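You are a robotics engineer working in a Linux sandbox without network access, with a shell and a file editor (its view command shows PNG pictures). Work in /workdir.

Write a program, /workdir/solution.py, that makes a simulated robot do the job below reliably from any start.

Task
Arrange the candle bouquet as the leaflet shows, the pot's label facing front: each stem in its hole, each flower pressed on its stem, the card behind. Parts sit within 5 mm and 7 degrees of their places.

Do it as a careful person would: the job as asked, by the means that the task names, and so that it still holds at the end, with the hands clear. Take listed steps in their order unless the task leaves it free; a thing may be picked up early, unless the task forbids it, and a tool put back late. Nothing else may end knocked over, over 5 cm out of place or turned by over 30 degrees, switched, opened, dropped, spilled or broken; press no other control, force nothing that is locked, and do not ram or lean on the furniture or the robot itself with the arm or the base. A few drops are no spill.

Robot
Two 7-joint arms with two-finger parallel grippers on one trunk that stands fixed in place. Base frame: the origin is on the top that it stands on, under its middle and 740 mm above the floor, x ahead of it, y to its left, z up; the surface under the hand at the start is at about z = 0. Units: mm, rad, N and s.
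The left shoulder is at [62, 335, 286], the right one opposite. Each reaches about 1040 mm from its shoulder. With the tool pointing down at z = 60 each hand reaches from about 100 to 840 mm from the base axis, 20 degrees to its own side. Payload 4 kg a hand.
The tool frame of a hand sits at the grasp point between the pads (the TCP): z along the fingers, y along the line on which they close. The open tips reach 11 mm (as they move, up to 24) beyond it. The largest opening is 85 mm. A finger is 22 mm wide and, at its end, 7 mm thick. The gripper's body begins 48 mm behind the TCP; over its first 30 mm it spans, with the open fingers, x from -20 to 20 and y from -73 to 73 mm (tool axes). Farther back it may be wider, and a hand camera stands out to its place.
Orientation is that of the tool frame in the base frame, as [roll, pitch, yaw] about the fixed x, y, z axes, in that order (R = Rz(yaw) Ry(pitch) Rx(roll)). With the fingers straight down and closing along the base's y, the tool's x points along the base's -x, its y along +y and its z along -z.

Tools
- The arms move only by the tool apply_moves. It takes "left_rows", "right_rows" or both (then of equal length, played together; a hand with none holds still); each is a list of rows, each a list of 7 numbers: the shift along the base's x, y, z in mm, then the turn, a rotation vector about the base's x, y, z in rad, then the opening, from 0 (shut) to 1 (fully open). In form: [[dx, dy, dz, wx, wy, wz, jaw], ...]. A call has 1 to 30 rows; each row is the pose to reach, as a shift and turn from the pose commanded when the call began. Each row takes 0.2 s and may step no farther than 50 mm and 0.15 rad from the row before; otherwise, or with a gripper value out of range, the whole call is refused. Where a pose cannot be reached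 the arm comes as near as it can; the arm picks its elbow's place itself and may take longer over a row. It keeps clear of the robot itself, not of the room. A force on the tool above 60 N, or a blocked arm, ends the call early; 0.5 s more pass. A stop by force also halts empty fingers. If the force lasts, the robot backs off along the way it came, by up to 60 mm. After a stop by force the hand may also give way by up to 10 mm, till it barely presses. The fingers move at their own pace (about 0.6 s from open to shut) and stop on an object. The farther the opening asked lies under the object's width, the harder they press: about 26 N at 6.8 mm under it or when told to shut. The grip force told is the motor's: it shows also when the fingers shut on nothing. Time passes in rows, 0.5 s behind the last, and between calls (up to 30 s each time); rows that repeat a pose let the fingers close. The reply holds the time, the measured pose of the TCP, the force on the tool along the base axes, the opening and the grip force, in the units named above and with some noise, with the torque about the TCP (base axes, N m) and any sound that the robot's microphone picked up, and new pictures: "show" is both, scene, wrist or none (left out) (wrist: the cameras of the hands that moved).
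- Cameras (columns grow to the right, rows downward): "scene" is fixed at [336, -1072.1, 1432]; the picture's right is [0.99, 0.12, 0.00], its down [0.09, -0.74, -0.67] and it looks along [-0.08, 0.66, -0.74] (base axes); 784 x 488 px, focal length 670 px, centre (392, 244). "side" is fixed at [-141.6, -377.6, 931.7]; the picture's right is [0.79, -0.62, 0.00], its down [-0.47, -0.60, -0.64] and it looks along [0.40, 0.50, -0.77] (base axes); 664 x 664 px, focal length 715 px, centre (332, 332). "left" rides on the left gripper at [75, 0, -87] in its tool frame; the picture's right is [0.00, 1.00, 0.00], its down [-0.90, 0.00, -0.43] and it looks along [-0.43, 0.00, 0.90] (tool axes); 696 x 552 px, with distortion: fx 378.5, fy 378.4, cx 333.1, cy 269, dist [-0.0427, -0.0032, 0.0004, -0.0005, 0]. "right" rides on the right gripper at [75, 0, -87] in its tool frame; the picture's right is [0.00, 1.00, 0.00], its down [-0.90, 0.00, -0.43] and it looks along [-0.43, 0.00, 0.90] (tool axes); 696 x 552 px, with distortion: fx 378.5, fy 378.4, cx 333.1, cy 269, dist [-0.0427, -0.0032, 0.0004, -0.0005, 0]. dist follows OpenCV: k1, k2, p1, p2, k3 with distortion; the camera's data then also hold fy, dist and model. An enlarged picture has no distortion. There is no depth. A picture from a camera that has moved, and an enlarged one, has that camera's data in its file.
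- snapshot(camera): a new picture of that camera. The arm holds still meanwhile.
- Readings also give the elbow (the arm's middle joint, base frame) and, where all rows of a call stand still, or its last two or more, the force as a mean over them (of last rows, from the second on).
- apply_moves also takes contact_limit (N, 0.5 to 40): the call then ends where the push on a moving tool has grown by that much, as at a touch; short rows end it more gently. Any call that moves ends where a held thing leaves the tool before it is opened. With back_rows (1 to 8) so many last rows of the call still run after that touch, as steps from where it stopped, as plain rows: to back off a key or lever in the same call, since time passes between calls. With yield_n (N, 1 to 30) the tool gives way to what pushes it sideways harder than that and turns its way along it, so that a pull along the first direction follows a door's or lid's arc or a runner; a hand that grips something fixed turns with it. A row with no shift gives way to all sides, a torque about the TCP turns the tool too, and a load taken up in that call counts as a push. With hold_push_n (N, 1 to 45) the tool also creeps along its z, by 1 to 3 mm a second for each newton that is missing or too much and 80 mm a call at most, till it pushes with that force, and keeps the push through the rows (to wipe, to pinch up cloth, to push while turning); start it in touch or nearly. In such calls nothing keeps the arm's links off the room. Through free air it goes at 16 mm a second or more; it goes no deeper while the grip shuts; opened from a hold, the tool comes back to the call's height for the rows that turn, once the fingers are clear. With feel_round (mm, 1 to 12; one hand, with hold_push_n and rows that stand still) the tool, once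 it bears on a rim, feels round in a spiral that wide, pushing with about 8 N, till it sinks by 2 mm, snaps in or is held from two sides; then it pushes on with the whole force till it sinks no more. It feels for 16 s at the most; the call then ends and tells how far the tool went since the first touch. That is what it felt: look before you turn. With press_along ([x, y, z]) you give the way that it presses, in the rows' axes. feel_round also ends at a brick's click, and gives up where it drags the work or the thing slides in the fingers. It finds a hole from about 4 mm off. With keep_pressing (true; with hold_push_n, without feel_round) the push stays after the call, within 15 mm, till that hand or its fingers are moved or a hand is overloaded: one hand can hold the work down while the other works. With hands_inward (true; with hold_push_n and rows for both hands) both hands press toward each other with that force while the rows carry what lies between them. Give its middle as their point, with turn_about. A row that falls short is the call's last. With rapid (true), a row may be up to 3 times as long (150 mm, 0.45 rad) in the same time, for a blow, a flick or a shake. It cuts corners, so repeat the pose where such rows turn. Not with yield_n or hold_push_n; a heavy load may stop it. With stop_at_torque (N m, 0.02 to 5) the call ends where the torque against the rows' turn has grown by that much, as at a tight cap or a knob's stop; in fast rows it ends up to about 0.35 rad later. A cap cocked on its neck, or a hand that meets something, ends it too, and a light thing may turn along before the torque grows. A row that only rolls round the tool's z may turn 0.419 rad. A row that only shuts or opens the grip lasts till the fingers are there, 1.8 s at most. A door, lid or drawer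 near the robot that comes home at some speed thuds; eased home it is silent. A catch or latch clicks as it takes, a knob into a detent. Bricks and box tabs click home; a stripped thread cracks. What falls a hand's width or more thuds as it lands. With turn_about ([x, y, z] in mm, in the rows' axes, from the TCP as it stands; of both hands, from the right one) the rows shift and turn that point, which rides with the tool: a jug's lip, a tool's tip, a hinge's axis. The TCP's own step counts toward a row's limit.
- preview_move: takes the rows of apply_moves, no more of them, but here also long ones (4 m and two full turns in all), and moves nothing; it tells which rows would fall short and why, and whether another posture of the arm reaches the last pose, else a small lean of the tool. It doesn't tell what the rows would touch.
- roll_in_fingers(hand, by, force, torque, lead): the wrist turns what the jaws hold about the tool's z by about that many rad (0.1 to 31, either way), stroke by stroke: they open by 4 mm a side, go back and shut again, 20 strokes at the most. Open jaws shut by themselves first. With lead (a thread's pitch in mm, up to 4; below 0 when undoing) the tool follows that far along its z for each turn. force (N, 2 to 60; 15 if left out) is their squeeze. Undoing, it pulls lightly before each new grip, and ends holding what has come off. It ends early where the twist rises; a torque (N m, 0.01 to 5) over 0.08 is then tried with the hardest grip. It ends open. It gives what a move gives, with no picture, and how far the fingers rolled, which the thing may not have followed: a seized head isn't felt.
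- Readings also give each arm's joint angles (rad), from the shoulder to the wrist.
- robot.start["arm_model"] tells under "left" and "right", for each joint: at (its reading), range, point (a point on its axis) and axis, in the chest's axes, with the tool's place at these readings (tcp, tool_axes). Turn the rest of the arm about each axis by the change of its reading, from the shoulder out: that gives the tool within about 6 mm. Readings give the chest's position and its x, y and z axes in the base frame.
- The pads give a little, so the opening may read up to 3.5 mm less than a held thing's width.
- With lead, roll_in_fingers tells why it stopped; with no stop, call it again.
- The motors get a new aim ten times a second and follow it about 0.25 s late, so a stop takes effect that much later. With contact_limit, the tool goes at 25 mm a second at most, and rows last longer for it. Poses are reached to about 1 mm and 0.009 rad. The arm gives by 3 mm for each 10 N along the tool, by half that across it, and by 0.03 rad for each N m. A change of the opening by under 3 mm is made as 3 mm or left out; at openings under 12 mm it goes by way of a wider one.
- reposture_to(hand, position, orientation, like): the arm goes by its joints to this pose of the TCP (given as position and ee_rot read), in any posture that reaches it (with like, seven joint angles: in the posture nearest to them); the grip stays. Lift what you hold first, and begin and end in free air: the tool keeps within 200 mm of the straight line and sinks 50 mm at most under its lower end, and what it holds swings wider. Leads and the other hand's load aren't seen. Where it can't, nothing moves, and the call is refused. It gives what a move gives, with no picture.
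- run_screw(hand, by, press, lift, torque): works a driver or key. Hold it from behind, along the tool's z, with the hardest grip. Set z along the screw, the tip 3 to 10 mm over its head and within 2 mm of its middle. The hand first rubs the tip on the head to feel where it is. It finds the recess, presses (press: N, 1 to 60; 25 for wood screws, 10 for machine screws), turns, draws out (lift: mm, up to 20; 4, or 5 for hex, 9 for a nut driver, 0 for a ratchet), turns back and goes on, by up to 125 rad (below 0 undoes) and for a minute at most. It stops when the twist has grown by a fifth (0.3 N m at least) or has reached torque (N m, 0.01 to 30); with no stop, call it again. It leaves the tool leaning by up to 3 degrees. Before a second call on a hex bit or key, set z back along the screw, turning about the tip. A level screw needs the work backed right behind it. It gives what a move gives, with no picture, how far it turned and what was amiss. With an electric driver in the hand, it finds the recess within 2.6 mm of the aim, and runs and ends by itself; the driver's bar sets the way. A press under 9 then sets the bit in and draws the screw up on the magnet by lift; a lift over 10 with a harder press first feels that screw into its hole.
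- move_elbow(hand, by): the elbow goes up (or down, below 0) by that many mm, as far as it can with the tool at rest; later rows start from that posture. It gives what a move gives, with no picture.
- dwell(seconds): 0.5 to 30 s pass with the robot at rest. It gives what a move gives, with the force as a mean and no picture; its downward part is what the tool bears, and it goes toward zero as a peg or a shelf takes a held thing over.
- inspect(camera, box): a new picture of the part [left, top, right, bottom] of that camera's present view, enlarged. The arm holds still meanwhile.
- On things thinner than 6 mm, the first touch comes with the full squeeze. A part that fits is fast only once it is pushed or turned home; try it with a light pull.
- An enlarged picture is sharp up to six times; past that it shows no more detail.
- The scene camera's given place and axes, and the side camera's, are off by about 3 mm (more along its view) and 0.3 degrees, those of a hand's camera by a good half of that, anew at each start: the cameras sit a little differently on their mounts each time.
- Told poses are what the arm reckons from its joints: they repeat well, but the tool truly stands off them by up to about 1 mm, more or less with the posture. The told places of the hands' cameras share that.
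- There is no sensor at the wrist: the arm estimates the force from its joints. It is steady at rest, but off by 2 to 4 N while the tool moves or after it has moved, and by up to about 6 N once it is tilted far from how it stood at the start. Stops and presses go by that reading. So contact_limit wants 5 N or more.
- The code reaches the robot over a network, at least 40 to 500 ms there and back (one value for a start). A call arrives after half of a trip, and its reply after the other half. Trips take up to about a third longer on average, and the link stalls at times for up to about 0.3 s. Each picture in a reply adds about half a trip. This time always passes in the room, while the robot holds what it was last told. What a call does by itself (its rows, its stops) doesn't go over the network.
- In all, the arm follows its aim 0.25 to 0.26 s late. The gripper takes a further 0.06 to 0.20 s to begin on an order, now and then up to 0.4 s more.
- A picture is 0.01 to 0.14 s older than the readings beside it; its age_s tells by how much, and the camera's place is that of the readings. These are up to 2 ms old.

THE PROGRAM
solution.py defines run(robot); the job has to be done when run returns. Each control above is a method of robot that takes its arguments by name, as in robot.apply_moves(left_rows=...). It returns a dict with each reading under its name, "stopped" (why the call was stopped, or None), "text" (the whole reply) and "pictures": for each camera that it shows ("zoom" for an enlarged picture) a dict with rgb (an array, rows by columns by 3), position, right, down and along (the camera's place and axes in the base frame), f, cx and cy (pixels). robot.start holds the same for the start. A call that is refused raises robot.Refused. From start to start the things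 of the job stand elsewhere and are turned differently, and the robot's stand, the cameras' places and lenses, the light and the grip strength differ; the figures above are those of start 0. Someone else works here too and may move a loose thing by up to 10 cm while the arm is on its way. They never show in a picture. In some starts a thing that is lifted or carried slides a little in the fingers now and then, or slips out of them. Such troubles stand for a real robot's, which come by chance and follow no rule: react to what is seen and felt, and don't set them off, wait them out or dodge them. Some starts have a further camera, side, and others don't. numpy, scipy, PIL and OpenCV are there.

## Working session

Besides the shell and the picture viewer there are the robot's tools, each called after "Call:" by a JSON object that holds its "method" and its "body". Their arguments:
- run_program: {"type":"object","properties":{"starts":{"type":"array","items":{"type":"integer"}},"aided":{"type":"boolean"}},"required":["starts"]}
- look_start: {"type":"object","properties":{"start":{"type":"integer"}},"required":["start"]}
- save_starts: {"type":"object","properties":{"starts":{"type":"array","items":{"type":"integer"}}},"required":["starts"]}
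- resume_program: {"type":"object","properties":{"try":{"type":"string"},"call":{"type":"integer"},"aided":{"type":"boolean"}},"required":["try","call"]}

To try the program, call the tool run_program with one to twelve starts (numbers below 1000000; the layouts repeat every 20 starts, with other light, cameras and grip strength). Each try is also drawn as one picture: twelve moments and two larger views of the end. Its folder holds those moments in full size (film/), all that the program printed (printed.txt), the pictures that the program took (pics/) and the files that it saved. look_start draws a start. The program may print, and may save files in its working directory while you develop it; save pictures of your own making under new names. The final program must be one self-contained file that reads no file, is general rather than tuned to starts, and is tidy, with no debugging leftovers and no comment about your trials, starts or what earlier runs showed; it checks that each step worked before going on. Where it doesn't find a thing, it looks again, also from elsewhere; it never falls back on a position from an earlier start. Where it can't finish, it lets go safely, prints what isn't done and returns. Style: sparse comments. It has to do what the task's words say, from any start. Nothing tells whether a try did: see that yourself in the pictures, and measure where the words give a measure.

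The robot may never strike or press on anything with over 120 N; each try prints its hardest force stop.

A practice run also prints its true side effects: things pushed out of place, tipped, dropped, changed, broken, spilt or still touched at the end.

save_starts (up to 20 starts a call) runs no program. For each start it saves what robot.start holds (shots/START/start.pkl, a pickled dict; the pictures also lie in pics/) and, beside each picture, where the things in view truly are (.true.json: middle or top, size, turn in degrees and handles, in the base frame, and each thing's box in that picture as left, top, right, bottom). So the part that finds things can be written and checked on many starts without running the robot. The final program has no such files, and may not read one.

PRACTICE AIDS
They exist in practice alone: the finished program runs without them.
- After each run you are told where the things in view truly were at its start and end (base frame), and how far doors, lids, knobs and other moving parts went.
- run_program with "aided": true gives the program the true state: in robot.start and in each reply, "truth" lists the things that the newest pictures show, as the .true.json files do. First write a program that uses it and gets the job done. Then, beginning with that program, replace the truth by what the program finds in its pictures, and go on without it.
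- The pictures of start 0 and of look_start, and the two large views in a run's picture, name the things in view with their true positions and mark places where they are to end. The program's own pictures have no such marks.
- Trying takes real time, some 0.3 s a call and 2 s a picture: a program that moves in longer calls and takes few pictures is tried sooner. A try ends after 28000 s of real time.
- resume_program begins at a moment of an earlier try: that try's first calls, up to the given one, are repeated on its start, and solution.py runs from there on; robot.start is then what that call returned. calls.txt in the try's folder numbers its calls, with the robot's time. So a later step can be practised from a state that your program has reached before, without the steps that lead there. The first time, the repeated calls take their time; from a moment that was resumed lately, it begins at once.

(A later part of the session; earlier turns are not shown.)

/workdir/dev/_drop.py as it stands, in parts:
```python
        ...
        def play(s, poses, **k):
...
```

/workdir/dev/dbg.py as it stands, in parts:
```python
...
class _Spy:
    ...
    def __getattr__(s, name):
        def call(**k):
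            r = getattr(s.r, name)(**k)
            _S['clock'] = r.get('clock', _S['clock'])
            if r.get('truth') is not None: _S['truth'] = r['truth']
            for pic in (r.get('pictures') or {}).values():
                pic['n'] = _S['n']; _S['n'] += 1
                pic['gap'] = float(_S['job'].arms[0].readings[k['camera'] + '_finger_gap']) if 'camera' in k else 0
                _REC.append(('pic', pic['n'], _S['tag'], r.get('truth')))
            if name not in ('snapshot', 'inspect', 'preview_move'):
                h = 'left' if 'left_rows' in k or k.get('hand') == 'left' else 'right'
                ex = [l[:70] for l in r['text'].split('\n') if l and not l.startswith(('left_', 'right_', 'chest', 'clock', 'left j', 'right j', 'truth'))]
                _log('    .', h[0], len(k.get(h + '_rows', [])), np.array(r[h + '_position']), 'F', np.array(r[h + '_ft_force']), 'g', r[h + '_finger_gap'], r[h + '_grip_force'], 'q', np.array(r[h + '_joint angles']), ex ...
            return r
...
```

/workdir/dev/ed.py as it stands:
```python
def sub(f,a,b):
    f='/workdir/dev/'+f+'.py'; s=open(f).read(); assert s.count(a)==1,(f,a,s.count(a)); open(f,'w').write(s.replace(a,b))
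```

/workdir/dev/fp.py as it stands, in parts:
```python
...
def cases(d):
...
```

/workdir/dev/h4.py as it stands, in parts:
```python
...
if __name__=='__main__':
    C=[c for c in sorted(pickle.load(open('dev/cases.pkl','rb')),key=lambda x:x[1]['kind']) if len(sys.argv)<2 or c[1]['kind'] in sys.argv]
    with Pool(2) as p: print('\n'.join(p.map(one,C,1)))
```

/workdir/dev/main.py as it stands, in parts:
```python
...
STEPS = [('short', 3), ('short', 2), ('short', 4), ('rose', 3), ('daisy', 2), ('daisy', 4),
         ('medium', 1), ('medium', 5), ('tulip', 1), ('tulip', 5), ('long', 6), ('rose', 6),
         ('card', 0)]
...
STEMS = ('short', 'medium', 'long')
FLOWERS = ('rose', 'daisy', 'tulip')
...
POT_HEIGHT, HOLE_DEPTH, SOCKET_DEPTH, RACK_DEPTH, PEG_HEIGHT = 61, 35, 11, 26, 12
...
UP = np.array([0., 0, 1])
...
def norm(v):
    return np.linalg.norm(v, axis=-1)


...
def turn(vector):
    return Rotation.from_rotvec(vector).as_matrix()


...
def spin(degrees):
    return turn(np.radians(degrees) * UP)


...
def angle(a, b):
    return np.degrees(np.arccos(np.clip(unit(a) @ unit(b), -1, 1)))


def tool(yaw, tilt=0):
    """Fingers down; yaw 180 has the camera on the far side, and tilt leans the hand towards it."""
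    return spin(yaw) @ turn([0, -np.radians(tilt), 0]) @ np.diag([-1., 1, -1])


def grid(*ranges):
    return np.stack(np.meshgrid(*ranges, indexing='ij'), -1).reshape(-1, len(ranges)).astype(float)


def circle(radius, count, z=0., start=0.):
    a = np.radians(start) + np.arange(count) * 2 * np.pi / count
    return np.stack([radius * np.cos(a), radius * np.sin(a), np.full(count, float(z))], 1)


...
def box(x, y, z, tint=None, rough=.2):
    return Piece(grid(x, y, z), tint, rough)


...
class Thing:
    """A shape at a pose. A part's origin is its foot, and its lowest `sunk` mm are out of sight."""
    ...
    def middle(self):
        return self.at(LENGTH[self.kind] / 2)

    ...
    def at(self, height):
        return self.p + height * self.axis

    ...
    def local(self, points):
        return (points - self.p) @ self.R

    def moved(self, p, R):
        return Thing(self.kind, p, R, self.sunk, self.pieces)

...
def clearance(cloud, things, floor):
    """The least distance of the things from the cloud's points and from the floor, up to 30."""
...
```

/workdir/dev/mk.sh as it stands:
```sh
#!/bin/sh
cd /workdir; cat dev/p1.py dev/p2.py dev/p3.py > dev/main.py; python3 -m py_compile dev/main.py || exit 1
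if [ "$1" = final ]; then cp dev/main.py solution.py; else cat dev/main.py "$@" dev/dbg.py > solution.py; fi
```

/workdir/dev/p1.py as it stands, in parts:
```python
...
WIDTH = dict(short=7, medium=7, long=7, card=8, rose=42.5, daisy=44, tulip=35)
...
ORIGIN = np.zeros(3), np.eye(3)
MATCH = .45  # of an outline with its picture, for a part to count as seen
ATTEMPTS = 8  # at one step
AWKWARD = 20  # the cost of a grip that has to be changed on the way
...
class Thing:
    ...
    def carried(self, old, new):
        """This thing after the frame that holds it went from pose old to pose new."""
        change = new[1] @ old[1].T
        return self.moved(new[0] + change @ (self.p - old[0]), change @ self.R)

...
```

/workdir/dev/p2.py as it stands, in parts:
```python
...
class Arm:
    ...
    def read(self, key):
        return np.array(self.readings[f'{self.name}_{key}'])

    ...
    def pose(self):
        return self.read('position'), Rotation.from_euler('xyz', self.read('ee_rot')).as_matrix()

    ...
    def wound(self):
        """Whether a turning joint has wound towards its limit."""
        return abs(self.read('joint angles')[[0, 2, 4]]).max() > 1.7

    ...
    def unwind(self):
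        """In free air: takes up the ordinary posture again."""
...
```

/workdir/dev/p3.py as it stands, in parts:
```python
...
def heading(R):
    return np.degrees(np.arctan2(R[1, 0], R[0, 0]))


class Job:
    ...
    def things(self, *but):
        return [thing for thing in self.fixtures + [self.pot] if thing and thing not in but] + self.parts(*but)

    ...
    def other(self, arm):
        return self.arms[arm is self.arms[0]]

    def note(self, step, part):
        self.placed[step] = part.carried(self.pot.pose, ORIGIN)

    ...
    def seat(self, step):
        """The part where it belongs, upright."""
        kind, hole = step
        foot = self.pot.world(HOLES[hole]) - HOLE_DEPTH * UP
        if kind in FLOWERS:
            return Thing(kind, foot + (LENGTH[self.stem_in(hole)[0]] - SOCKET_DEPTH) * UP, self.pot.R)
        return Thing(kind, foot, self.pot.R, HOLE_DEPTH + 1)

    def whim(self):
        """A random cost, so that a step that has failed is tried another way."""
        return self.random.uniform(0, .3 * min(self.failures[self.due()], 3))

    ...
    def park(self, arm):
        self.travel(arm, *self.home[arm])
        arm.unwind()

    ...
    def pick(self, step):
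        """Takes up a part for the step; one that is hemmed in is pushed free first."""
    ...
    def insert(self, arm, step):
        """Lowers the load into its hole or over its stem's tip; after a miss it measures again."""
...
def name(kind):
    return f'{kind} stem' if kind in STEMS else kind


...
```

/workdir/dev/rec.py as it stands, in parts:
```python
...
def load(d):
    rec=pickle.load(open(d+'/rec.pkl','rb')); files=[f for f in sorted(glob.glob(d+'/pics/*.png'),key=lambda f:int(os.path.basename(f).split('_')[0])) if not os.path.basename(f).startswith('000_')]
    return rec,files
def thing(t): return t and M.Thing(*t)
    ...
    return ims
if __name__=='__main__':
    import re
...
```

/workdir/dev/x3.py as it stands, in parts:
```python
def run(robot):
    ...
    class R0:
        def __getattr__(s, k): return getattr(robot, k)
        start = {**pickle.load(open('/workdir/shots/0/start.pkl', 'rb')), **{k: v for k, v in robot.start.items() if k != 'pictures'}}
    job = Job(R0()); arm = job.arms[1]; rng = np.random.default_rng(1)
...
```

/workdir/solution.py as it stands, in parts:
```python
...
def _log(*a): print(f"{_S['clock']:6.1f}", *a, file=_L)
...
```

View /workdir/dev/m.png

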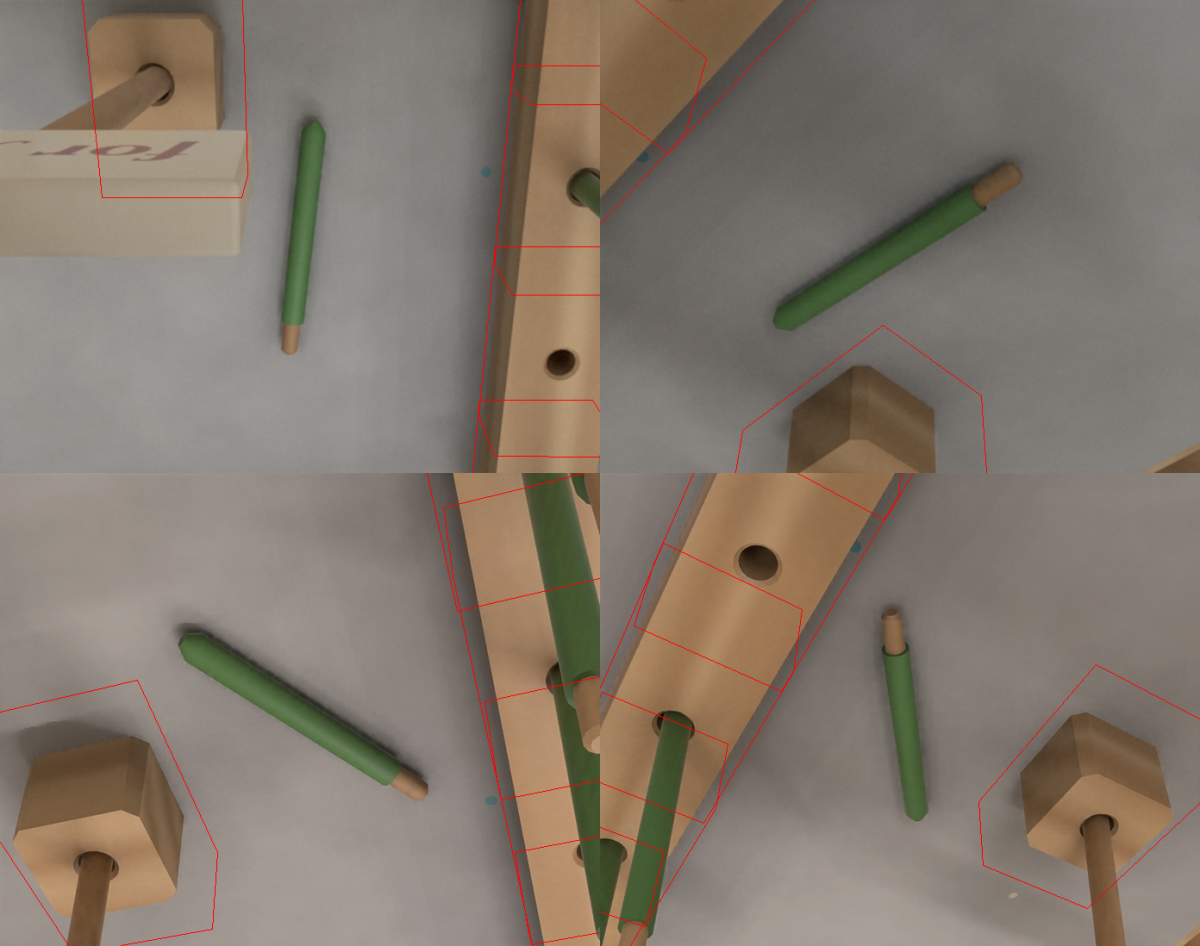

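```bash
cd /workdir; python3 - <<'EOF'
import sys; sys.path.insert(0,'dev')
from ed import sub
sub('p2','''    def wound(self):
        """Whether a turning joint has wound towards its limit."""
        return abs(self.read('joint angles')[[0, 2, 4]]).max() > 1.7
''','''    def winding(self):
        """How far the turning joints have wound towards their limits."""
        return abs(self.read('joint angles')[[0, 2, 4]]).max()
''')
sub('p2','''        if self.wound:
''','''        if self.winding > 1.3:
''')
sub('p3','''        if arm.wound:
''','''        if arm.winding > 1.8 and not arm.load:
''')
sub('p1','''    rack=[box((-28, 28), (-18, 18), (0, RACK_DEPTH))],
''','''    rack=[box((-28, 28), (-16, 16), (0, RACK_DEPTH))],
    stand=[box((-16, 16), (-16, 16), (0, RACK_DEPTH))],
''')
sub('p3','''                self.fixtures.append(Thing('peg' if part.kind in FLOWERS else 'rack', [*part.p[:2], self.floor]))
''','''                holder = 'peg' if part.kind in FLOWERS else 'rack' if part.kind in STEMS else 'stand'
                self.fixtures.append(Thing(holder, [*part.p[:2], self.floor]))
''')
EOF
dev/mk.sh
cat > dev/h6.py <<'EOF'
import sys,time; sys.path.insert(0,'dev')
from rec import *
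from scipy.spatial.transform import Rotation
from multiprocessing import Pool
class Rb: start=pickle.load(open('shots/0/start.pkl','rb'))
OFF=[('short',-125,190),('short',-75,190),('short',-25,190),('medium',24,191),('medium',74,191),('long',123,190),('card',2,298),('rose',0,-300),('tulip',95,-300),('tulip',-95,-205),('daisy',-95,-300),('rose',95,-205),('daisy',0,-205)]
def scene(seed,kinds):
    r=np.random.default_rng(seed); j=M.Job(Rb); P=np.array([r.choice([315,365]),r.choice([30,-20,-70,-120,-170]),73.]); j.pot=M.Thing('pot',P); j.floor=12; j.board=np.append(P[:2],12)
    slope = M.grid([0], np.arange(-330, 330, 15), np.arange(0, 290, 10)); j.fence=j.board+slope + slope[:, 2:] * [.7, 0, 0] + [163, 0, 0]
    for k,x,y in OFF:
        p=j.board+[x,y,0]; fl=k in M.FLOWERS
        j.loose.append(M.Thing(k,p+(12 if fl else 1)*M.UP,sunk=-1 if fl else 27)); j.fixtures.append(M.Thing('peg' if fl else 'stand' if k=='card' else 'rack',p))
    steps=[s for s in M.STEPS if s[0] in kinds]; step=steps[r.integers(len(steps))]
    for t in M.STEPS[:M.STEPS.index(step)+1]:
        src=min((q for q in j.loose if q.kind==t[0]),key=lambda q:M.norm(q.p-j.seat(t).p)); j.loose.remove(src)
        if t!=step: j.note(t,j.seat(t))
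    for a in j.arms:
        j.home[a]=(np.array([max(P[0] + 45, 340), P[1] + 330 * a.side, 390]),M.tool(180))
        a.readings[a.name+'_position']=j.home[a][0]; a.readings[a.name+'_ee_rot']=Rotation.from_matrix(M.tool(180)).as_euler('xyz'); a.aim=a.pose
    cloud=np.vstack([t.cloud() for t in j.things()]); k=step[0]
    while True:
        u=r.uniform(0,1); mid=src.p*(1-u)+j.seat(step).p*u+np.append(r.normal(size=2)*45,0)
        R=M.spin(r.uniform(0,360))@M.turn([0,np.radians(90 if k not in M.FLOWERS else 70),0]); t=M.Thing(k,[0,0,0],R); t=t.moved(np.append(mid[:2]-t.middle[:2],12-t.bottom),R)
        if M.norm(t.middle[:2]-P[:2])>70 and abs(t.ends-j.board)[:,0].max()<160 and M.clearance(cloud,[t],-np.inf)>0 and min(M.norm(np.linspace(*t.ends,9)[:,:2]-P[:2]))>70 and not any((abs(f.local(np.linspace(*t.ends,9)))[:,:2]<[28,16]).all(1).any() for f in j.fixtures if f.kind=='rack'): break
    j.loose.append(t); return j,t,step
def fake(j):
    def travel(arm,p,R):
        arm.readings[arm.name+'_position']=p; arm.readings[arm.name+'_ee_rot']=Rotation.from_matrix(R).as_euler('xyz'); arm.aim=arm.pose
    j.travel=travel
    for a in j.arms: a.unwind=lambda:None
class Done(Exception): pass
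def one(x):
    j,part,step=scene(*x); fake(j); t0=time.process_time()
    def take(arm,part,p,R): raise Done('take %s t%.0f g%.0f h%.0f'%(arm.name[0],M.angle(R[:,2],-M.UP),M.angle(R[:,2],-part.axis),part.local(p)[2]))
    j.take=take
    for a in j.arms:
        def jaws(g,a=a): raise Done('push '+a.name[0])
        a.jaws=jaws
    try: j.pick(step)
    except (Done,M.Mishap) as e: out=str(e)
    return x[0],step,j.pot.p[:2].astype(int).tolist(),(part.middle-j.board)[:2].round().astype(int).tolist(),round(M.heading(part.R[:,[2,0,1]])),out,round(time.process_time()-t0)
if __name__=='__main__':
    kinds=dict(s=M.STEMS,f=M.FLOWERS,c=['card'])[sys.argv[1]]; seeds=range(int(sys.argv[2])) if len(sys.argv)==3 else map(int,sys.argv[3:])
    with Pool(2) as p: R=p.map(one,[(s,kinds) for s in seeds],1)
    import collections; print(collections.Counter(r[5][:6] for r in R),'max cpu',max(r[6] for r in R))
    for r in R:
        if not r[5].startswith(('take','push')) or len(sys.argv)>3: print(*r)
EOF
OMP_NUM_THREADS=1 timeout 560 python3 dev/h6.py s 100
```

```text
Counter({'take l': 37, 'take r': 28, 'push l': 25, 'push r': 5, 'it can': 5}) max cpu 9
11 ('medium', 5) [315, 30] [67, -44] 74 it cannot be reached 9
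12 ('long', 6) [365, -20] [145, 103] 93 it cannot be reached 7
45 ('medium', 5) [365, -70] [77, 1] -79 it cannot be reached 8
81 ('short', 3) [315, -70] [-35, 72] -179 it cannot be reached 8
86 ('short', 2) [365, -120] [-35, 241] 138 it cannot be reached 4
```

```bash
cd /workdir; cat > dev/h7.py <<'EOF'
import sys; sys.path.insert(0,'dev')
import h6,h4
from h6 import *
C=pickle.load(open('dev/cases.pkl','rb'))
def scene(i,_):
    s,c,p=C[i]; j=h4.job(c); part=thing(p); j.loose=[q for q in j.loose if q.kind!=part.kind]+[M.Thing('x',q.p,q.R,q.sunk,q.pieces) for q in j.loose if q.kind==part.kind]+[part]
    j.fixtures=[M.Thing('stand',f.p) if f.kind=='rack' and f.p[1]-j.board[1]>250 else f for f in j.fixtures]
    step=[t for t in M.STEPS if t[0]==part.kind and t not in j.placed][0]
    for t in M.STEPS[:M.STEPS.index(step)]:
        if t not in j.placed and M.norm(part.middle-j.pot.p)>85: j.note(t,j.seat(t))
    return j,part,step
h6.scene=scene
if __name__=='__main__':
    kinds=dict(s=M.STEMS,f=M.FLOWERS,c=['card'])[sys.argv[1]]; I=[i for i,c in enumerate(C) if c[1]['kind'] in kinds]
    with Pool(2) as p: R=p.map(h6.one,[(i,0) for i in I],1)
    for r in R:
        if len(sys.argv)<3 or not r[5].startswith('take'): print(C[r[0]][0],r[1][0],r[3],'z%.0f t%d'%(thing(C[r[0]][2]).middle[2]-12,C[r[0]][1]['truth']['tilt']),*r[4:])
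    print(len(R))
EOF
OMP_NUM_THREADS=1 timeout 560 python3 dev/h7.py s
```

```text
11 medium [44, 112] z5 t90 41 take l t13 g78 h52 1
11 long [2, 103] z9 t95 153 take r t5 g90 h106 3
4 medium [54, 96] z5 t90 -131 push l 2
4 long [65, 106] z5 t90 -132 take r t0 g90 h24 3
6 short [-75, 188] z35 t0 30 take l t15 g15 h67 10
6 medium [73, 61] z3 t90 -42 push l 2
6 long [-17, 98] z3 t90 154 take r t12 g78 h108 2
7 medium [56, 90] z4 t90 -64 take r t3 g90 h10 1
7 long [8, 107] z8 t94 -179 push l 3
8 medium [63, 111] z5 t90 -49 push l 1
8 long [-20, 35] z65 t89 172 it cannot be reached 10
9 long [33, 114] z5 t90 -152 take l t4 g90 h24 3
18.3 short [-9, 45] z95 t0 -69 take l t15 g15 h67 14
18.0 long [123, 192] z64 t4 149 take l t15 g15 h124 22
022/36 short [20, 99] z4 t90 -4 push l 2
022/36 short [12, 91] z5 t90 8 push l 4
022/37 short [-23, 132] z5 t90 21 push l 2
022/37 short [-33, 127] z5 t90 25 push l 2
022/37 short [-42, 120] z6 t90 31 push l 2
022/37 short [-67, 134] z5 t90 34 push l 2
022/37 short [-73, 126] z6 t90 50 take l t11 g102 h10 1
022/37 medium [-19, 20] z29 t90 179 it cannot be reached 13
022/37 medium [-2, 18] z66 t90 177 it cannot be reached 13
022/37 medium [-13, 19] z52 t90 177 it cannot be reached 6
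022/37 medium [-31, 19] z22 t90 176 it cannot be reached 4
022/38 short [-49, 68] z5 t90 -154 push r 9
021/38 short [-50, 75] z4 t90 -155 push l 4
029/54 short [-16, 106] z35 t0 -140 take l t15 g15 h67 7
029/55 long [114, -31] z5 t90 41 take l t12 g78 h80 2
029/56 short [-126, 189] z35 t0 151 take l t15 g15 h67 8
029/57 short [-47, 264] z3 t90 174 it cannot be reached 2
029/58 short [12, 246] z5 t90 -144 it cannot be reached 3
029/59 medium [105, -23] z37 t134 1 push r 0
029/59 medium [97, -56] z4 t90 26 take l t3 g90 h80 1
029/59 medium [79, 102] z3 t90 101 push l 2
029/59 medium [112, 108] z3 t90 103 take l t6 g90 h10 2
027/31 medium [0, 236] z5 t90 -168 it cannot be reached 3
37
```

```bash
cd /workdir; for f in $(grep -l 'left the tool' runs/*/log.txt); do grep -B12 'left the tool' $f | grep -v fit | awk -v f=$f '/insert/{s=$3 $4 $5; t=$1} /left the tool/{print f, s, "after", $1-t, "s", substr($0,14,30)}'; done | cut -c1-150; ls runs | wc -l
```

```text
runs/021_start36/log.txt ['left',('long',6)] after 8.9 s l 2 [394.4 225.8  79.4] F [ 2.
runs/021_start36/log.txt ['left',('long',6)] after 0.9 s l 4 [387.4 286.   61.7] F [-0.
runs/021_start37/log.txt ['left',('short',3)] after 8 s l 9 [415.5  29.6  43.2] F [ 0.
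runs/024_start47/log.txt ['right',('daisy',2)] after 5.2 s r 8 [ 350.9 -115.1  193.9] F [
runs/024_start47/log.txt ['right',('tulip',5)] after 3.1 s r 9 [ 418.5 -168.3  160.9] F [
runs/029_start58/log.txt ['left',('short',2)] after 8.6 s l 12 [339.7 153.8 306. ] F [-0
94
```

```bash
cd /workdir; python3 - <<'EOF'
import sys; sys.path.insert(0,'dev')
from ed import sub
sub('p3','''    def park(self, arm):
        self.travel(arm, *self.home[arm])
        arm.unwind()

    def use(self, arm):
        self.park(self.other(arm))
''','''    def park(self, arm, aside=0):
        p, R = self.home[arm]
        self.travel(arm, p + [0, aside * arm.side, 0], R)
        arm.unwind()

    def across(self, arm, point):
        """How far the point lies past the pot, on the other arm's side."""
        return arm.side * (self.pot.p - point)[1]

    def use(self, arm, *points):
        """Gets the other arm out of the way, and well out if this one is or goes far across."""
        far = max(self.across(arm, point) for point in (arm.pose[0], *points)) > 150
        self.park(self.other(arm), 150 * far)
''')
sub('p3','''        across = {arm: arm.side * (self.pot.p - part.middle)[1] for arm in self.arms}
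        arms = [arm for arm in sorted(across, key=across.get) if across[arm] < 150]
        try:
            for arm in arms:
                self.use(arm)
''','''        arms = sorted(self.arms, key=lambda arm: self.across(arm, part.middle))
        try:
            for arm in arms:
                self.use(arm, part.middle)
''')
sub('p3','''            self.use(arm)
            self.take(arm, part, *pose)
''','''            self.use(arm, part.middle)
            self.take(arm, part, *pose)
''')
sub('p3','''        for arm in arms:
            self.use(arm)
            stroke''','''        for arm in arms:
            self.use(arm, part.middle)
            stroke''')
sub('p3','''        arm = max(self.arms, key=lambda arm: arm.side * (guess.middle - self.board)[1] + 100 * self.whim())
''','''        arm = min(self.arms, key=lambda arm: self.across(arm, guess.middle) + 100 * self.whim())
''')
EOF
dev/mk.sh; OMP_NUM_THREADS=1 timeout 560 python3 dev/h7.py s x | grep -v push; OMP_NUM_THREADS=1 python3 dev/h6.py s 11 12 45 81 86
```

```text
8 long [-20, 35] z65 t89 172 it cannot be reached 10
022/37 medium [-19, 20] z29 t90 179 it cannot be reached 12
022/37 medium [-2, 18] z66 t90 177 it cannot be reached 11
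022/37 medium [-13, 19] z52 t90 177 it cannot be reached 7
022/37 medium [-31, 19] z22 t90 176 it cannot be reached 4
029/58 short [12, 246] z5 t90 -144 it cannot be reached 8
37
Counter({'it can': 3, 'take r': 1}) max cpu 8
12 ('long', 6) [365, -20] [145, 103] 93 it cannot be reached 6
45 ('medium', 5) [365, -70] [77, 1] -79 it cannot be reached 7
81 ('short', 3) [315, -70] [-35, 72] -179 it cannot be reached 8
86 ('short', 2) [365, -120] [-35, 241] 138 take r t12 g78 h66 1
```

```bash
cd /workdir; python3 - <<'EOF'
import sys; sys.path.insert(0,'dev')
from ed import sub
sub('p3','''        for way in circle(1, 24):
            path = [part.moved(part.p + distance * way, part.R) for distance in range(0, 61, 10)]
''','''        for way, distance in product(circle(1, 24), (20, 40, 70)):
            path = [part.moved(part.p + gone * way, part.R) for gone in range(0, distance + 1, 10)]
''')
sub('p3','''            if min(free) < min(free[0], 0) - 1 or (abs(path[-1].middle - self.board)[:2] > (140, 360)).any():
                continue
            back, across = ((part.middle - part.cloud()) @ way).max() + 22, np.cross(UP, way)
            start, length = (part.at(148), 50) if part.kind == 'card' else (part.middle - back * way, back + 35)
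            for yaw, aside, lean in product(range(0, 360, 90), (0 * way, across, -across, -way), (0, .25, .5)):
''','''            if min(free) < min(free[0], 0) - 1 or (abs(path[-1].middle - self.board)[:2] > (150, 360)).any():
                continue
            back, across = ((part.middle - part.cloud()) @ way).max() + 20, np.cross(UP, way)
            start, slack = (part.at(148), 0) if part.kind == 'card' else (part.middle - back * way, 11)
            leans = [(0 * way, 0), *product((0 * way, across, -across, -way)[1:], (0, .25, .5, .75))]
            for yaw, (aside, lean) in product(range(0, 360, 90), leans):
''')
sub('p3','''(0 * way, across, -across, -way)[1:]''','''(across, -across, -way)''')
sub('p3','''                options.append((cost, ((p, R), length * way)))
''','''                options.append((cost - distance / 100, ((p, R), (distance + slack) * way)))
''')
sub('p3','''for tilt in (78, 90, 102) for height''','''for tilt in (64, 78, 90, 102, 116) for height''')
EOF
sed -i "s/raise Done('push '+a.name\[0\])/raise Done('push '+a.name[0]+' '+str(j.last[1][1].round()[:2])+' lean %.0f'%M.angle(j.last[1][0][1][:,2],-M.UP))/; s/^    j.take=take/    j.take=take; pu=j.pushing\n    def pushing(a,p): j.last=pu(a,p); return j.last\n    j.pushing=pushing/" dev/h6.py
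dev/mk.sh; OMP_NUM_THREADS=1 timeout 560 python3 dev/h7.py s x | grep -v '022/37 m'; OMP_NUM_THREADS=1 python3 dev/h6.py s 11 12 45 81 86
```

```text
4 medium [54, 96] z5 t90 -131 push l [ 70. -41.] lean 0 4
6 medium [73, 61] z3 t90 -42 push l [-40.  70.] lean 0 4
8 medium [63, 111] z5 t90 -49 push l [ 49. -13.] lean 0 3
8 long [-20, 35] z65 t89 172 push l [ 49. -13.] lean 29 10
022/36 short [20, 99] z4 t90 -4 push l [-78.  21.] lean 0 3
022/36 short [12, 91] z5 t90 8 push l [-78.  21.] lean 14 5
022/37 short [-23, 132] z5 t90 21 push l [-78. -21.] lean 0 3
022/37 short [-33, 127] z5 t90 25 push l [-78. -21.] lean 0 3
022/37 short [-42, 120] z6 t90 31 push l [-78. -21.] lean 0 3
022/37 short [-67, 134] z5 t90 34 push l [-70. -40.] lean 14 3
022/38 short [-49, 68] z5 t90 -154 push r [-70. -40.] lean 14 22
021/38 short [-50, 75] z4 t90 -155 push l [-78. -21.] lean 29 5
029/58 short [12, 246] z5 t90 -144 push l [-27. -15.] lean 14 5
029/59 medium [105, -23] z37 t134 1 push r [ -0. -81.] lean 0 1
029/59 medium [79, 102] z3 t90 101 push l [-22.  22.] lean 0 4
027/31 medium [0, 236] z5 t90 -168 push l [81.  0.] lean 14 6
37
Counter({'push l': 2, 'push r': 1, 'take r': 1}) max cpu 20
12 ('long', 6) [365, -20] [145, 103] 93 push l [ 0. 51.] lean 0 7
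45 ('medium', 5) [365, -70] [77, 1] -79 push r [-8. 30.] lean 29 20
81 ('short', 3) [315, -70] [-35, 72] -179 push l [-78. -21.] lean 29 7
86 ('short', 2) [365, -120] [-35, 241] 138 take r t12 g78 h66 2
```

```bash
cd /workdir; sed -i 's/^ATTEMPTS = 8 /ATTEMPTS = 10 /' dev/p1.py; cat > dev/spot.py <<'EOF'


# ======== practice only: lets go of a load over a chosen spot, to exercise the recovery ========
import os as _os
_seed = int(_os.getcwd().split('start')[-1])
_plan = dict([__PLAN__[_seed % len(__PLAN__)]])
_hover = Job.hover
def _hover2(self, arm, step):
    if step not in _plan:
        return _hover(self, arm, step)
    spot = self.board + _plan.pop(step); self.use(arm)
    R = turn([0.15, .1, 0]) @ arm.pose[1]
    self.travel(arm, spot - R @ arm.load.p, R)
    gap, load, arm.load = arm.gap, arm.load, None
    _log('DROP', step, 'at', load.carried(ORIGIN, arm.pose).p); print('DROP', step, end=' ')
    arm.jaws(WIDTH[step[0]] + 14); arm.jaws(gap); arm.load = load
    arm.play([arm.aim])
Job.hover = _hover2
EOF
cat > dev/mkspot.sh <<'EOF'
#!/bin/sh
cd /workdir; sed "s/__PLAN__/$1/g" dev/spot.py > dev/_drop.py; dev/mk.sh dev/_drop.py
EOF
chmod +x dev/mkspot.sh; dev/mkspot.sh "[(('short',2),(12,246,150)),(('medium',1),(40,235,150)),(('short',4),(-20,95,90)),(('long',6),(45,20,110)),(('medium',5),(20,-20,100)),(('card',0),(30,130,100))]"; grep -n ATTEMPTS solution.py | head -1
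```

```text
28:ATTEMPTS = 10  # at one step
```

Call:
{"method": "run_program", "body": {"starts": [60,61,62,63,64,65], "aided": true}}

```text
start 60: the program ran to its end; ended at 1827 s after 584 calls; force stops 0; side effects: none; picture: runs/030_start60/film.png
truly, at the start (base frame, mm): long stem middle [438.0, 220.0, 78.0], turned -90.0 degrees; medium stem middle [339.0, 221.0, 63.0], turned -90.0 degrees; medium stem middle [389.0, 221.0, 63.0], turned -90.0 degrees; short stem middle [240.0, 220.0, 48.0], turned -90.0 degrees; short stem middle [190.0, 220.0, 48.0], turned -90.0 degrees; short stem middle [290.0, 220.0, 48.0], turned -90.0 degrees; card pick middle [317.0, 328.0, 98.0], turned -90.0 degrees; wax rose middle [315.0, -270.0, 49.0], turned -90.0 degrees; wax tulip middle [410.0, -270.0, 51.0], turned -90.0 degrees; wax tulip middle [220.0, -175.0, 51.0], turned -90.0 degrees; wax daisy middle [220.0, -270.0, 45.0], turned -90.0 degrees; wax rose middle [410.0, -175.0, 49.0], turned -90.0 degrees; wax daisy middle [315.0, -175.0, 45.0], turned -90.0 degrees; flower pot middle [315.0, 30.0, 44.0], turned -90.0 degrees; bouquet leaflet middle [585.0, 30.0, 133.0], turned -90.0 degrees; pale work board middle [315.0, 30.0, 19.0], turned -90.0 degrees
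truly, at the end (base frame, mm): long stem middle [438.0, 220.0, 78.0], turned -90.0 degrees; medium stem middle [340.0, 220.0, 63.0], turned -90.0 degrees; medium stem middle [390.0, 220.0, 63.0], turned -90.0 degrees; short stem middle [259.0, 30.0, 73.0], turned -102.0 degrees; short stem middle [287.0, 79.0, 73.0], turned -91.0 degrees; short stem middle [345.0, 245.0, 16.0], turned -103.0 degrees; card pick middle [318.0, 329.0, 98.0], turned -91.0 degrees; wax rose middle [315.0, -270.0, 49.0], turned -90.0 degrees; wax tulip middle [410.0, -270.0, 51.0], turned -90.0 degrees; wax tulip middle [220.0, -175.0, 51.0], turned -90.0 degrees; wax daisy middle [220.0, -270.0, 45.0], turned -90.0 degrees; wax rose middle [410.0, -175.0, 49.0], turned -90.0 degrees; wax daisy middle [315.0, -175.0, 45.0], turned -90.0 degrees
DROP ('short', 2) [209 hover] short stem at hole 2: it slipped out of the fingers
[384 pick] short stem at hole 4: it had to be pushed free
[568 push_free] short stem at hole 4: it cannot be reached
[731 pick] short stem at hole 4: it had to be pushed free
[879 pick] short stem at hole 4: it had to be pushed free
[1029 pick] short stem at hole 4: it had to be pushed free
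[1180 pick] short stem at hole 4: it had to be pushed free
[1334 pick] short stem at hole 4: it had to be pushed free
[1538 pick] short stem at hole 4: it had to be pushed free
[1679 pick] short stem at hole 4: it had to be pushed free
[1819 pick] short stem at hole 4: it had to be pushed free
Not done: short stem at hole 4, rose at hole 3, daisy at hole 2, daisy at hole 4, medium stem at hole 1, medium stem at hole 5, tulip at hole 1, tulip at hole 5, long stem at hole 6, rose at hole 6, card at hole 0
t 1826.5 pics 157 cpu 734 MB 415

start 61: the program ran to its end; ended at 1164 s after 514 calls; force stops 0; side effects: none; picture: runs/030_start61/film.png
truly, at the start (base frame, mm): long stem middle [438.0, 120.0, 78.0], turned -90.0 degrees; medium stem middle [339.0, 121.0, 63.0], turned -90.0 degrees; medium stem middle [389.0, 121.0, 63.0], turned -90.0 degrees; short stem middle [240.0, 120.0, 48.0], turned -90.0 degrees; short stem middle [190.0, 120.0, 48.0], turned -90.0 degrees; short stem middle [290.0, 120.0, 48.0], turned -90.0 degrees; card pick middle [317.0, 228.0, 98.0], turned -90.0 degrees; wax rose middle [315.0, -370.0, 49.0], turned -90.0 degrees; wax tulip middle [410.0, -370.0, 51.0], turned -90.0 degrees; wax tulip middle [220.0, -275.0, 51.0], turned -90.0 degrees; wax daisy middle [220.0, -370.0, 45.0], turned -90.0 degrees; wax rose middle [410.0, -275.0, 49.0], turned -90.0 degrees; wax daisy middle [315.0, -275.0, 45.0], turned -90.0 degrees; bouquet leaflet middle [585.0, -102.0, 133.0], turned -90.0 degrees; flower pot middle [315.0, -70.0, 44.0], turned -90.0 degrees; pale work board middle [315.0, -70.0, 19.0], turned -90.0 degrees
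truly, at the end (base frame, mm): long stem middle [316.0, -70.0, 103.0], turned -88.0 degrees; medium stem middle [343.0, -119.0, 88.0], turned 43.0 degrees; medium stem middle [342.0, -22.0, 88.0], turned -85.0 degrees; short stem middle [258.0, -70.0, 73.0], turned -89.0 degrees; short stem middle [287.0, -119.0, 73.0], turned -101.0 degrees; short stem middle [287.0, -21.0, 73.0], turned -86.0 degrees; card pick middle [369.0, -71.0, 123.0], turned -90.0 degrees; wax rose middle [318.0, -71.0, 182.0], turned -92.0 degrees; wax tulip middle [342.0, -121.0, 154.0], turned -84.0 degrees; wax tulip middle [340.0, -24.0, 154.0], turned -94.0 degrees; wax daisy middle [288.0, -120.0, 118.0], turned -89.0 degrees; wax rose middle [256.0, -70.0, 122.0], turned -97.0 degrees; wax daisy middle [288.0, -20.0, 118.0], turned -90.0 degrees
DROP ('medium', 1) [372 hover] medium stem at hole 1: it slipped out of the fingers
[547 check_load] medium stem at hole 5: it is not seen in the fingers
[579 hover] medium stem at hole 5: it has to be taken another way
[733 hover] medium stem at hole 5: it has to be taken another way
The bouquet is arranged.
t 1164.2 pics 125 cpu 306 MB 414

start 62: the program ran to its end; ended at 991 s after 442 calls; force stops 0; side effects: none; picture: runs/030_start62/film.png
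truly, at the start (base frame, mm): long stem middle [488.0, 220.0, 78.0], turned -90.0 degrees; medium stem middle [389.0, 221.0, 63.0], turned -90.0 degrees; medium stem middle [439.0, 221.0, 63.0], turned -90.0 degrees; short stem middle [290.0, 220.0, 48.0], turned -90.0 degrees; short stem middle [240.0, 220.0, 48.0], turned -90.0 degrees; short stem middle [340.0, 220.0, 48.0], turned -90.0 degrees; card pick middle [367.0, 328.0, 98.0], turned -90.0 degrees; wax rose middle [365.0, -270.0, 49.0], turned -90.0 degrees; wax tulip middle [460.0, -270.0, 51.0], turned -90.0 degrees; wax tulip middle [270.0, -175.0, 51.0], turned -90.0 degrees; wax daisy middle [270.0, -270.0, 45.0], turned -90.0 degrees; wax rose middle [460.0, -175.0, 49.0], turned -90.0 degrees; wax daisy middle [365.0, -175.0, 45.0], turned -90.0 degrees; flower pot middle [365.0, 30.0, 44.0], turned -90.0 degrees; pale work board middle [365.0, 30.0, 19.0], turned -90.0 degrees; bouquet leaflet middle [635.0, 30.0, 133.0], turned -90.0 degrees
truly, at the end (base frame, mm): long stem middle [365.0, 31.0, 103.0], turned -96.0 degrees; medium stem middle [394.0, 79.0, 88.0], turned -87.0 degrees; medium stem middle [393.0, -17.0, 88.0], turned -99.0 degrees; short stem middle [309.0, 29.0, 73.0], turned -92.0 degrees; short stem middle [338.0, -19.0, 73.0], turned -24.0 degrees; short stem middle [337.0, 78.0, 73.0], turned -71.0 degrees; card pick middle [421.0, 28.0, 123.0], turned -90.0 degrees; wax rose middle [364.0, 34.0, 182.0], turned -92.0 degrees; wax tulip middle [394.0, -15.0, 154.0], turned -86.0 degrees; wax tulip middle [394.0, 81.0, 154.0], turned -84.0 degrees; wax daisy middle [339.0, -20.0, 118.0], turned -93.0 degrees; wax rose middle [308.0, 28.0, 122.0], turned -90.0 degrees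; wax daisy middle [335.0, 78.0, 118.0], turned -88.0 degrees
DROP ('short', 4) [246 hover] short stem at hole 4: it slipped out of the fingers
[384 pick] short stem at hole 4: it had to be pushed free
The bouquet is arranged.
t 990.6 pics 108 cpu 266 MB 418

start 63: the program ran to its end; ended at 955 s after 450 calls; force stops 0; side effects: none; picture: runs/030_start63/film.png
truly, at the start (base frame, mm): long stem middle [438.0, 170.0, 78.0], turned -90.0 degrees; medium stem middle [339.0, 171.0, 63.0], turned -90.0 degrees; medium stem middle [389.0, 171.0, 63.0], turned -90.0 degrees; short stem middle [240.0, 170.0, 48.0], turned -90.0 degrees; short stem middle [190.0, 170.0, 48.0], turned -90.0 degrees; short stem middle [290.0, 170.0, 48.0], turned -90.0 degrees; card pick middle [317.0, 278.0, 98.0], turned -90.0 degrees; wax rose middle [315.0, -320.0, 49.0], turned -90.0 degrees; wax tulip middle [410.0, -320.0, 51.0], turned -90.0 degrees; wax tulip middle [220.0, -225.0, 51.0], turned -90.0 degrees; wax daisy middle [220.0, -320.0, 45.0], turned -90.0 degrees; wax rose middle [410.0, -225.0, 49.0], turned -90.0 degrees; wax daisy middle [315.0, -225.0, 45.0], turned -90.0 degrees; bouquet leaflet middle [592.0, -15.0, 133.0], turned -90.0 degrees; flower pot middle [315.0, -20.0, 44.0], turned -90.0 degrees; pale work board middle [315.0, -20.0, 19.0], turned -90.0 degrees
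truly, at the end (base frame, mm): long stem middle [316.0, -19.0, 103.0], turned 12.0 degrees; medium stem middle [344.0, 29.0, 88.0], turned -96.0 degrees; medium stem middle [344.0, -68.0, 88.0], turned -75.0 degrees; short stem middle [259.0, -20.0, 73.0], turned -89.0 degrees; short stem middle [286.0, -69.0, 73.0], turned -82.0 degrees; short stem middle [288.0, 28.0, 73.0], turned -88.0 degrees; card pick middle [373.0, -20.0, 123.0], turned -90.0 degrees; wax rose middle [317.0, -17.0, 182.0], turned -93.0 degrees; wax tulip middle [345.0, -68.0, 154.0], turned -78.0 degrees; wax tulip middle [346.0, 29.0, 154.0], turned -87.0 degrees; wax daisy middle [285.0, -70.0, 118.0], turned -136.0 degrees; wax rose middle [259.0, -22.0, 122.0], turned -92.0 degrees; wax daisy middle [289.0, 28.0, 118.0], turned -90.0 degrees
DROP ('long', 6) [490 hover] long stem at hole 6: it slipped out of the fingers
[635 pick] long stem at hole 6: it had to be pushed free
The bouquet is arranged.
t 955.2 pics 108 cpu 273 MB 416

start 64: the program ran to its end; ended at 890 s after 396 calls; force stops 0; side effects: none; picture: runs/030_start64/film.png
truly, at the start (base frame, mm): long stem middle [438.0, 120.0, 78.0], turned -90.0 degrees; medium stem middle [339.0, 121.0, 63.0], turned -90.0 degrees; medium stem middle [389.0, 121.0, 63.0], turned -90.0 degrees; short stem middle [240.0, 120.0, 48.0], turned -90.0 degrees; short stem middle [190.0, 120.0, 48.0], turned -90.0 degrees; short stem middle [290.0, 120.0, 48.0], turned -90.0 degrees; card pick middle [317.0, 228.0, 98.0], turned -90.0 degrees; wax rose middle [315.0, -370.0, 49.0], turned -90.0 degrees; wax tulip middle [410.0, -370.0, 51.0], turned -90.0 degrees; wax tulip middle [220.0, -275.0, 51.0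], turned -90.0 degrees; wax daisy middle [220.0, -370.0, 45.0], turned -90.0 degrees; wax rose middle [410.0, -275.0, 49.0], turned -90.0 degrees; wax daisy middle [315.0, -275.0, 45.0], turned -90.0 degrees; flower pot middle [315.0, -70.0, 44.0], turned -90.0 degrees; pale work board middle [315.0, -70.0, 19.0], turned -90.0 degrees; bouquet leaflet middle [587.0, -65.0, 133.0], turned -90.0 degrees
truly, at the end (base frame, mm): long stem middle [314.0, -70.0, 103.0], turned -83.0 degrees; medium stem middle [343.0, -21.0, 88.0], turned -71.0 degrees; medium stem middle [342.0, -119.0, 88.0], turned 71.0 degrees; short stem middle [259.0, -70.0, 73.0], turned -100.0 degrees; short stem middle [287.0, -119.0, 73.0], turned -108.0 degrees; short stem middle [287.0, -21.0, 73.0], turned -72.0 degrees; card pick middle [368.0, -70.0, 123.0], turned -90.0 degrees; wax rose middle [312.0, -71.0, 182.0], turned -91.0 degrees; wax tulip middle [340.0, -120.0, 154.0], turned -85.0 degrees; wax tulip middle [342.0, -19.0, 154.0], turned -85.0 degrees; wax daisy middle [287.0, -121.0, 118.0], turned -87.0 degrees; wax rose middle [257.0, -69.0, 122.0], turned -88.0 degrees; wax daisy middle [287.0, -19.0, 118.0], turned -92.0 degrees
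DROP ('medium', 5) [429 hover] medium stem at hole 5: it slipped out of the fingers
The bouquet is arranged.
t 890.0 pics 96 cpu 200 MB 406

start 65: the program ran to its end; ended at 1336 s after 509 calls; force stops 0; side effects: none; picture: runs/030_start65/film.png
truly, at the start (base frame, mm): long stem middle [488.0, 120.0, 78.0], turned -90.0 degrees; medium stem middle [389.0, 121.0, 63.0], turned -90.0 degrees; medium stem middle [439.0, 121.0, 63.0], turned -90.0 degrees; short stem middle [290.0, 120.0, 48.0], turned -90.0 degrees; short stem middle [240.0, 120.0, 48.0], turned -90.0 degrees; short stem middle [340.0, 120.0, 48.0], turned -90.0 degrees; card pick middle [367.0, 228.0, 98.0], turned -90.0 degrees; wax rose middle [365.0, -370.0, 49.0], turned -90.0 degrees; wax tulip middle [460.0, -370.0, 51.0], turned -90.0 degrees; wax tulip middle [270.0, -275.0, 51.0], turned -90.0 degrees; wax daisy middle [270.0, -370.0, 45.0], turned -90.0 degrees; wax rose middle [460.0, -275.0, 49.0], turned -90.0 degrees; wax daisy middle [365.0, -275.0, 45.0], turned -90.0 degrees; flower pot middle [365.0, -70.0, 44.0], turned -90.0 degrees; bouquet leaflet middle [639.0, -98.0, 133.0], turned -90.0 degrees; pale work board middle [365.0, -70.0, 19.0], turned -90.0 degrees
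truly, at the end (base frame, mm): long stem middle [364.0, -69.0, 103.0], turned -98.0 degrees; medium stem middle [394.0, -22.0, 88.0], turned -89.0 degrees; medium stem middle [392.0, -118.0, 88.0], turned -90.0 degrees; short stem middle [309.0, -70.0, 73.0], turned -101.0 degrees; short stem middle [338.0, -118.0, 73.0], turned -90.0 degrees; short stem middle [338.0, -22.0, 73.0], turned -91.0 degrees; card pick middle [418.0, -70.0, 123.0], turned -90.0 degrees; wax rose middle [361.0, -68.0, 182.0], turned -88.0 degrees; wax tulip middle [389.0, -118.0, 154.0], turned -83.0 degrees; wax tulip middle [395.0, -22.0, 154.0], turned -101.0 degrees; wax daisy middle [339.0, -119.0, 118.0], turned -91.0 degrees; wax rose middle [307.0, -70.0, 122.0], turned -89.0 degrees; wax daisy middle [339.0, -22.0, 118.0], turned -90.0 degrees
DROP ('card', 0) [633 hover] card at hole 0: it slipped out of the fingers
[858 find_fallen] card at hole 0: the card was not found
[1086 hover] card at hole 0: it has to be taken another way
The bouquet is arranged.
t 1336.3 pics 130 cpu 424 MB 419
```

```bash
cd /workdir; cat > dev/leaf.py <<'EOF'
import sys,pickle,glob,numpy as np,collections
out=collections.defaultdict(list)
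for d in sorted(glob.glob('runs/*')):
    try: rec=pickle.load(open(d+'/rec.pkl','rb'))
    except Exception: continue
    T=[r[3] for r in rec if r[0]=='pic' and len(r)>3 and r[3]]
    L=[(tuple(x['centre']),x.get('turn')) for t in T for x in t if 'leaflet' in x['name']]; B=[x['centre'] for t in T for x in t if 'board' in x['name']]
    if L and B:
        k=tuple(dict.fromkeys((int(c[0]-B[0][0]),int(c[1]-B[0][1])) for c,_ in L)); out[k].append(int(d.split('start')[1]))
for k,v in out.items(): print(k,sorted(set(v)))
EOF
python3 dev/leaf.py | cut -c1-260; grep -A1 -E 'hunt short' runs/030_start60/log.txt | grep hunt | sed 's/.*truth//' | grep -oE '\(\[[^]]*\], (8|9)[0-9]\)' | uniq | tr '\n' ' '; echo; grep -A9 'push_free' runs/030_start60/log.txt | grep -E "l 1[0-9] |l [5-9] |r 1[0-9] |r [5-9] " | grep 'g 0\.' | cut -c1-75,120-190 | head -24
```

```text
((274, -28),) [5, 45, 65]
((270, 0),) [0, 2, 7, 8, 9, 11, 22, 27, 28, 29, 30, 31, 32, 33, 34, 35, 36, 37, 38, 39, 40, 42, 47, 48, 49, 50, 51, 52, 53, 54, 55, 56, 57, 58, 59, 60, 62]
((270, -32),) [1, 21, 41, 61]
((277, 5),) [23, 43, 63]
((272, 5),) [4, 24, 44, 64]
((274, 17),) [6, 26, 46]
((277, 6),) [3]
([366.0, 269.0, 16.0], 90) ([366.0, 268.0, 16.0], 90) ([352.0, 255.0, 16.0], 90) ([346.0, 249.0, 16.0], 90) 
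 377.4     . l 9 [420.6 269.2  97.2] F [0.1 1.8 1.4] g 0.0 19.9 q [ 0.1  0.
 381.0     . l 11 [421.6 269.3  38.3] F [ 0.4  1.2 -0.3] g 0.0 19.9 q [ 0.1
 383.0     . l 7 [391.7 277.4  38.2] F [0.9 2.4 0.7] g 0.0 20.6 q [ 0.1  0.
 724.4     . l 12 [421.7 267.2  99.1] F [-0.6  0.5  0.6] g 0.0 20.2 q [ 0.2
 728.0     . l 11 [422.3 267.9  39.1] F [-0.8  1.5  0.6] g 0.0 19.9 q [ 0.1
 730.0     . l 7 [391.9 275.4  39.2] F [0.  0.6 0.8] g 0.0 20.3 q [ 0.1  0.
 871.9     . l 9 [415.4 283.3  97.7] F [ 0.2  2.7 -1.7] g 0.0 19.7 q [ 0.1 
 875.4     . l 11 [415.7 283.   38.6] F [-0.4  1.3  0.5] g 0.0 20.6 q [ 0. 
 877.4     . l 7 [384.9 283.5  38.2] F [0.1 0.9 0.4] g 0.0 20.5 q [ 0.   0.
1021.7     . l 14 [422.5 272.9  99.5] F [-1.4  2.5  0.9] g 0.0 20.6 q [ 0.1
1025.3     . l 11 [422.9 273.1  40.2] F [0.  1.8 1.1] g 0.0 20.0 q [ 0.1  0
1027.4     . l 7 [392.6 280.8  40.1] F [-1.4  0.9  1. ] g 0.0 20.3 q [ 0.  
1173.3     . l 12 [421.  267.7 100.1] F [-1.   1.   0.7] g 0.0 20.1 q [ 0.2
1176.9     . l 11 [420.9 267.6  39.9] F [0.3 1.7 0.5] g 0.0 19.8 q [ 0.1  0
1178.9     . l 7 [391.4 275.6  39.6] F [ 1.1 -0.9  0.2] g 0.0 19.9 q [ 0.1 
1326.5     . l 11 [420.  261.3 157.7] F [ 0.6  2.2 -1.6] g 0.0 19.8 q [ 0.2
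1331.1     . l 11 [419.1 261.6  38.2] F [2.5 0.8 0.7] g 0.0 20.1 q [ 0.2  0
1333.1     . l 7 [389.2 269.9  38.2] F [0.6 1.  1.4] g 0.0 20.5 q [ 0.2  0.
1528.6     . l 13 [413.8 266.6 116.8] F [1.4 0.5 1.1] g 0.0 20.3 q [ 0.   0
1533.0     . l 11 [413.9 267.1  37.5] F [3.7 2.2 0.7] g 0.0 20.6 q [ 0.1  0
1535.9     . l 11 [363.1 266.9  37. ] F [2.8 1.5 1.3] g 0.0 20.4 q [ 0.1  0
1537.5     . l 5 [413.5 267.4  37.2] F [1.3 0.7 0.7] g 0.0 20.5 q [ 0.1  0.
1670.0     . l 13 [402.5 260.7 137.5] F [1.2 2.  0.3] g 0.0 20.2 q [ 0.   0
1674.5     . l 11 [403.  261.9  37.9] F [2.7 1.1 0.1] g 0.0 20.0 q [ 0.1  0
```

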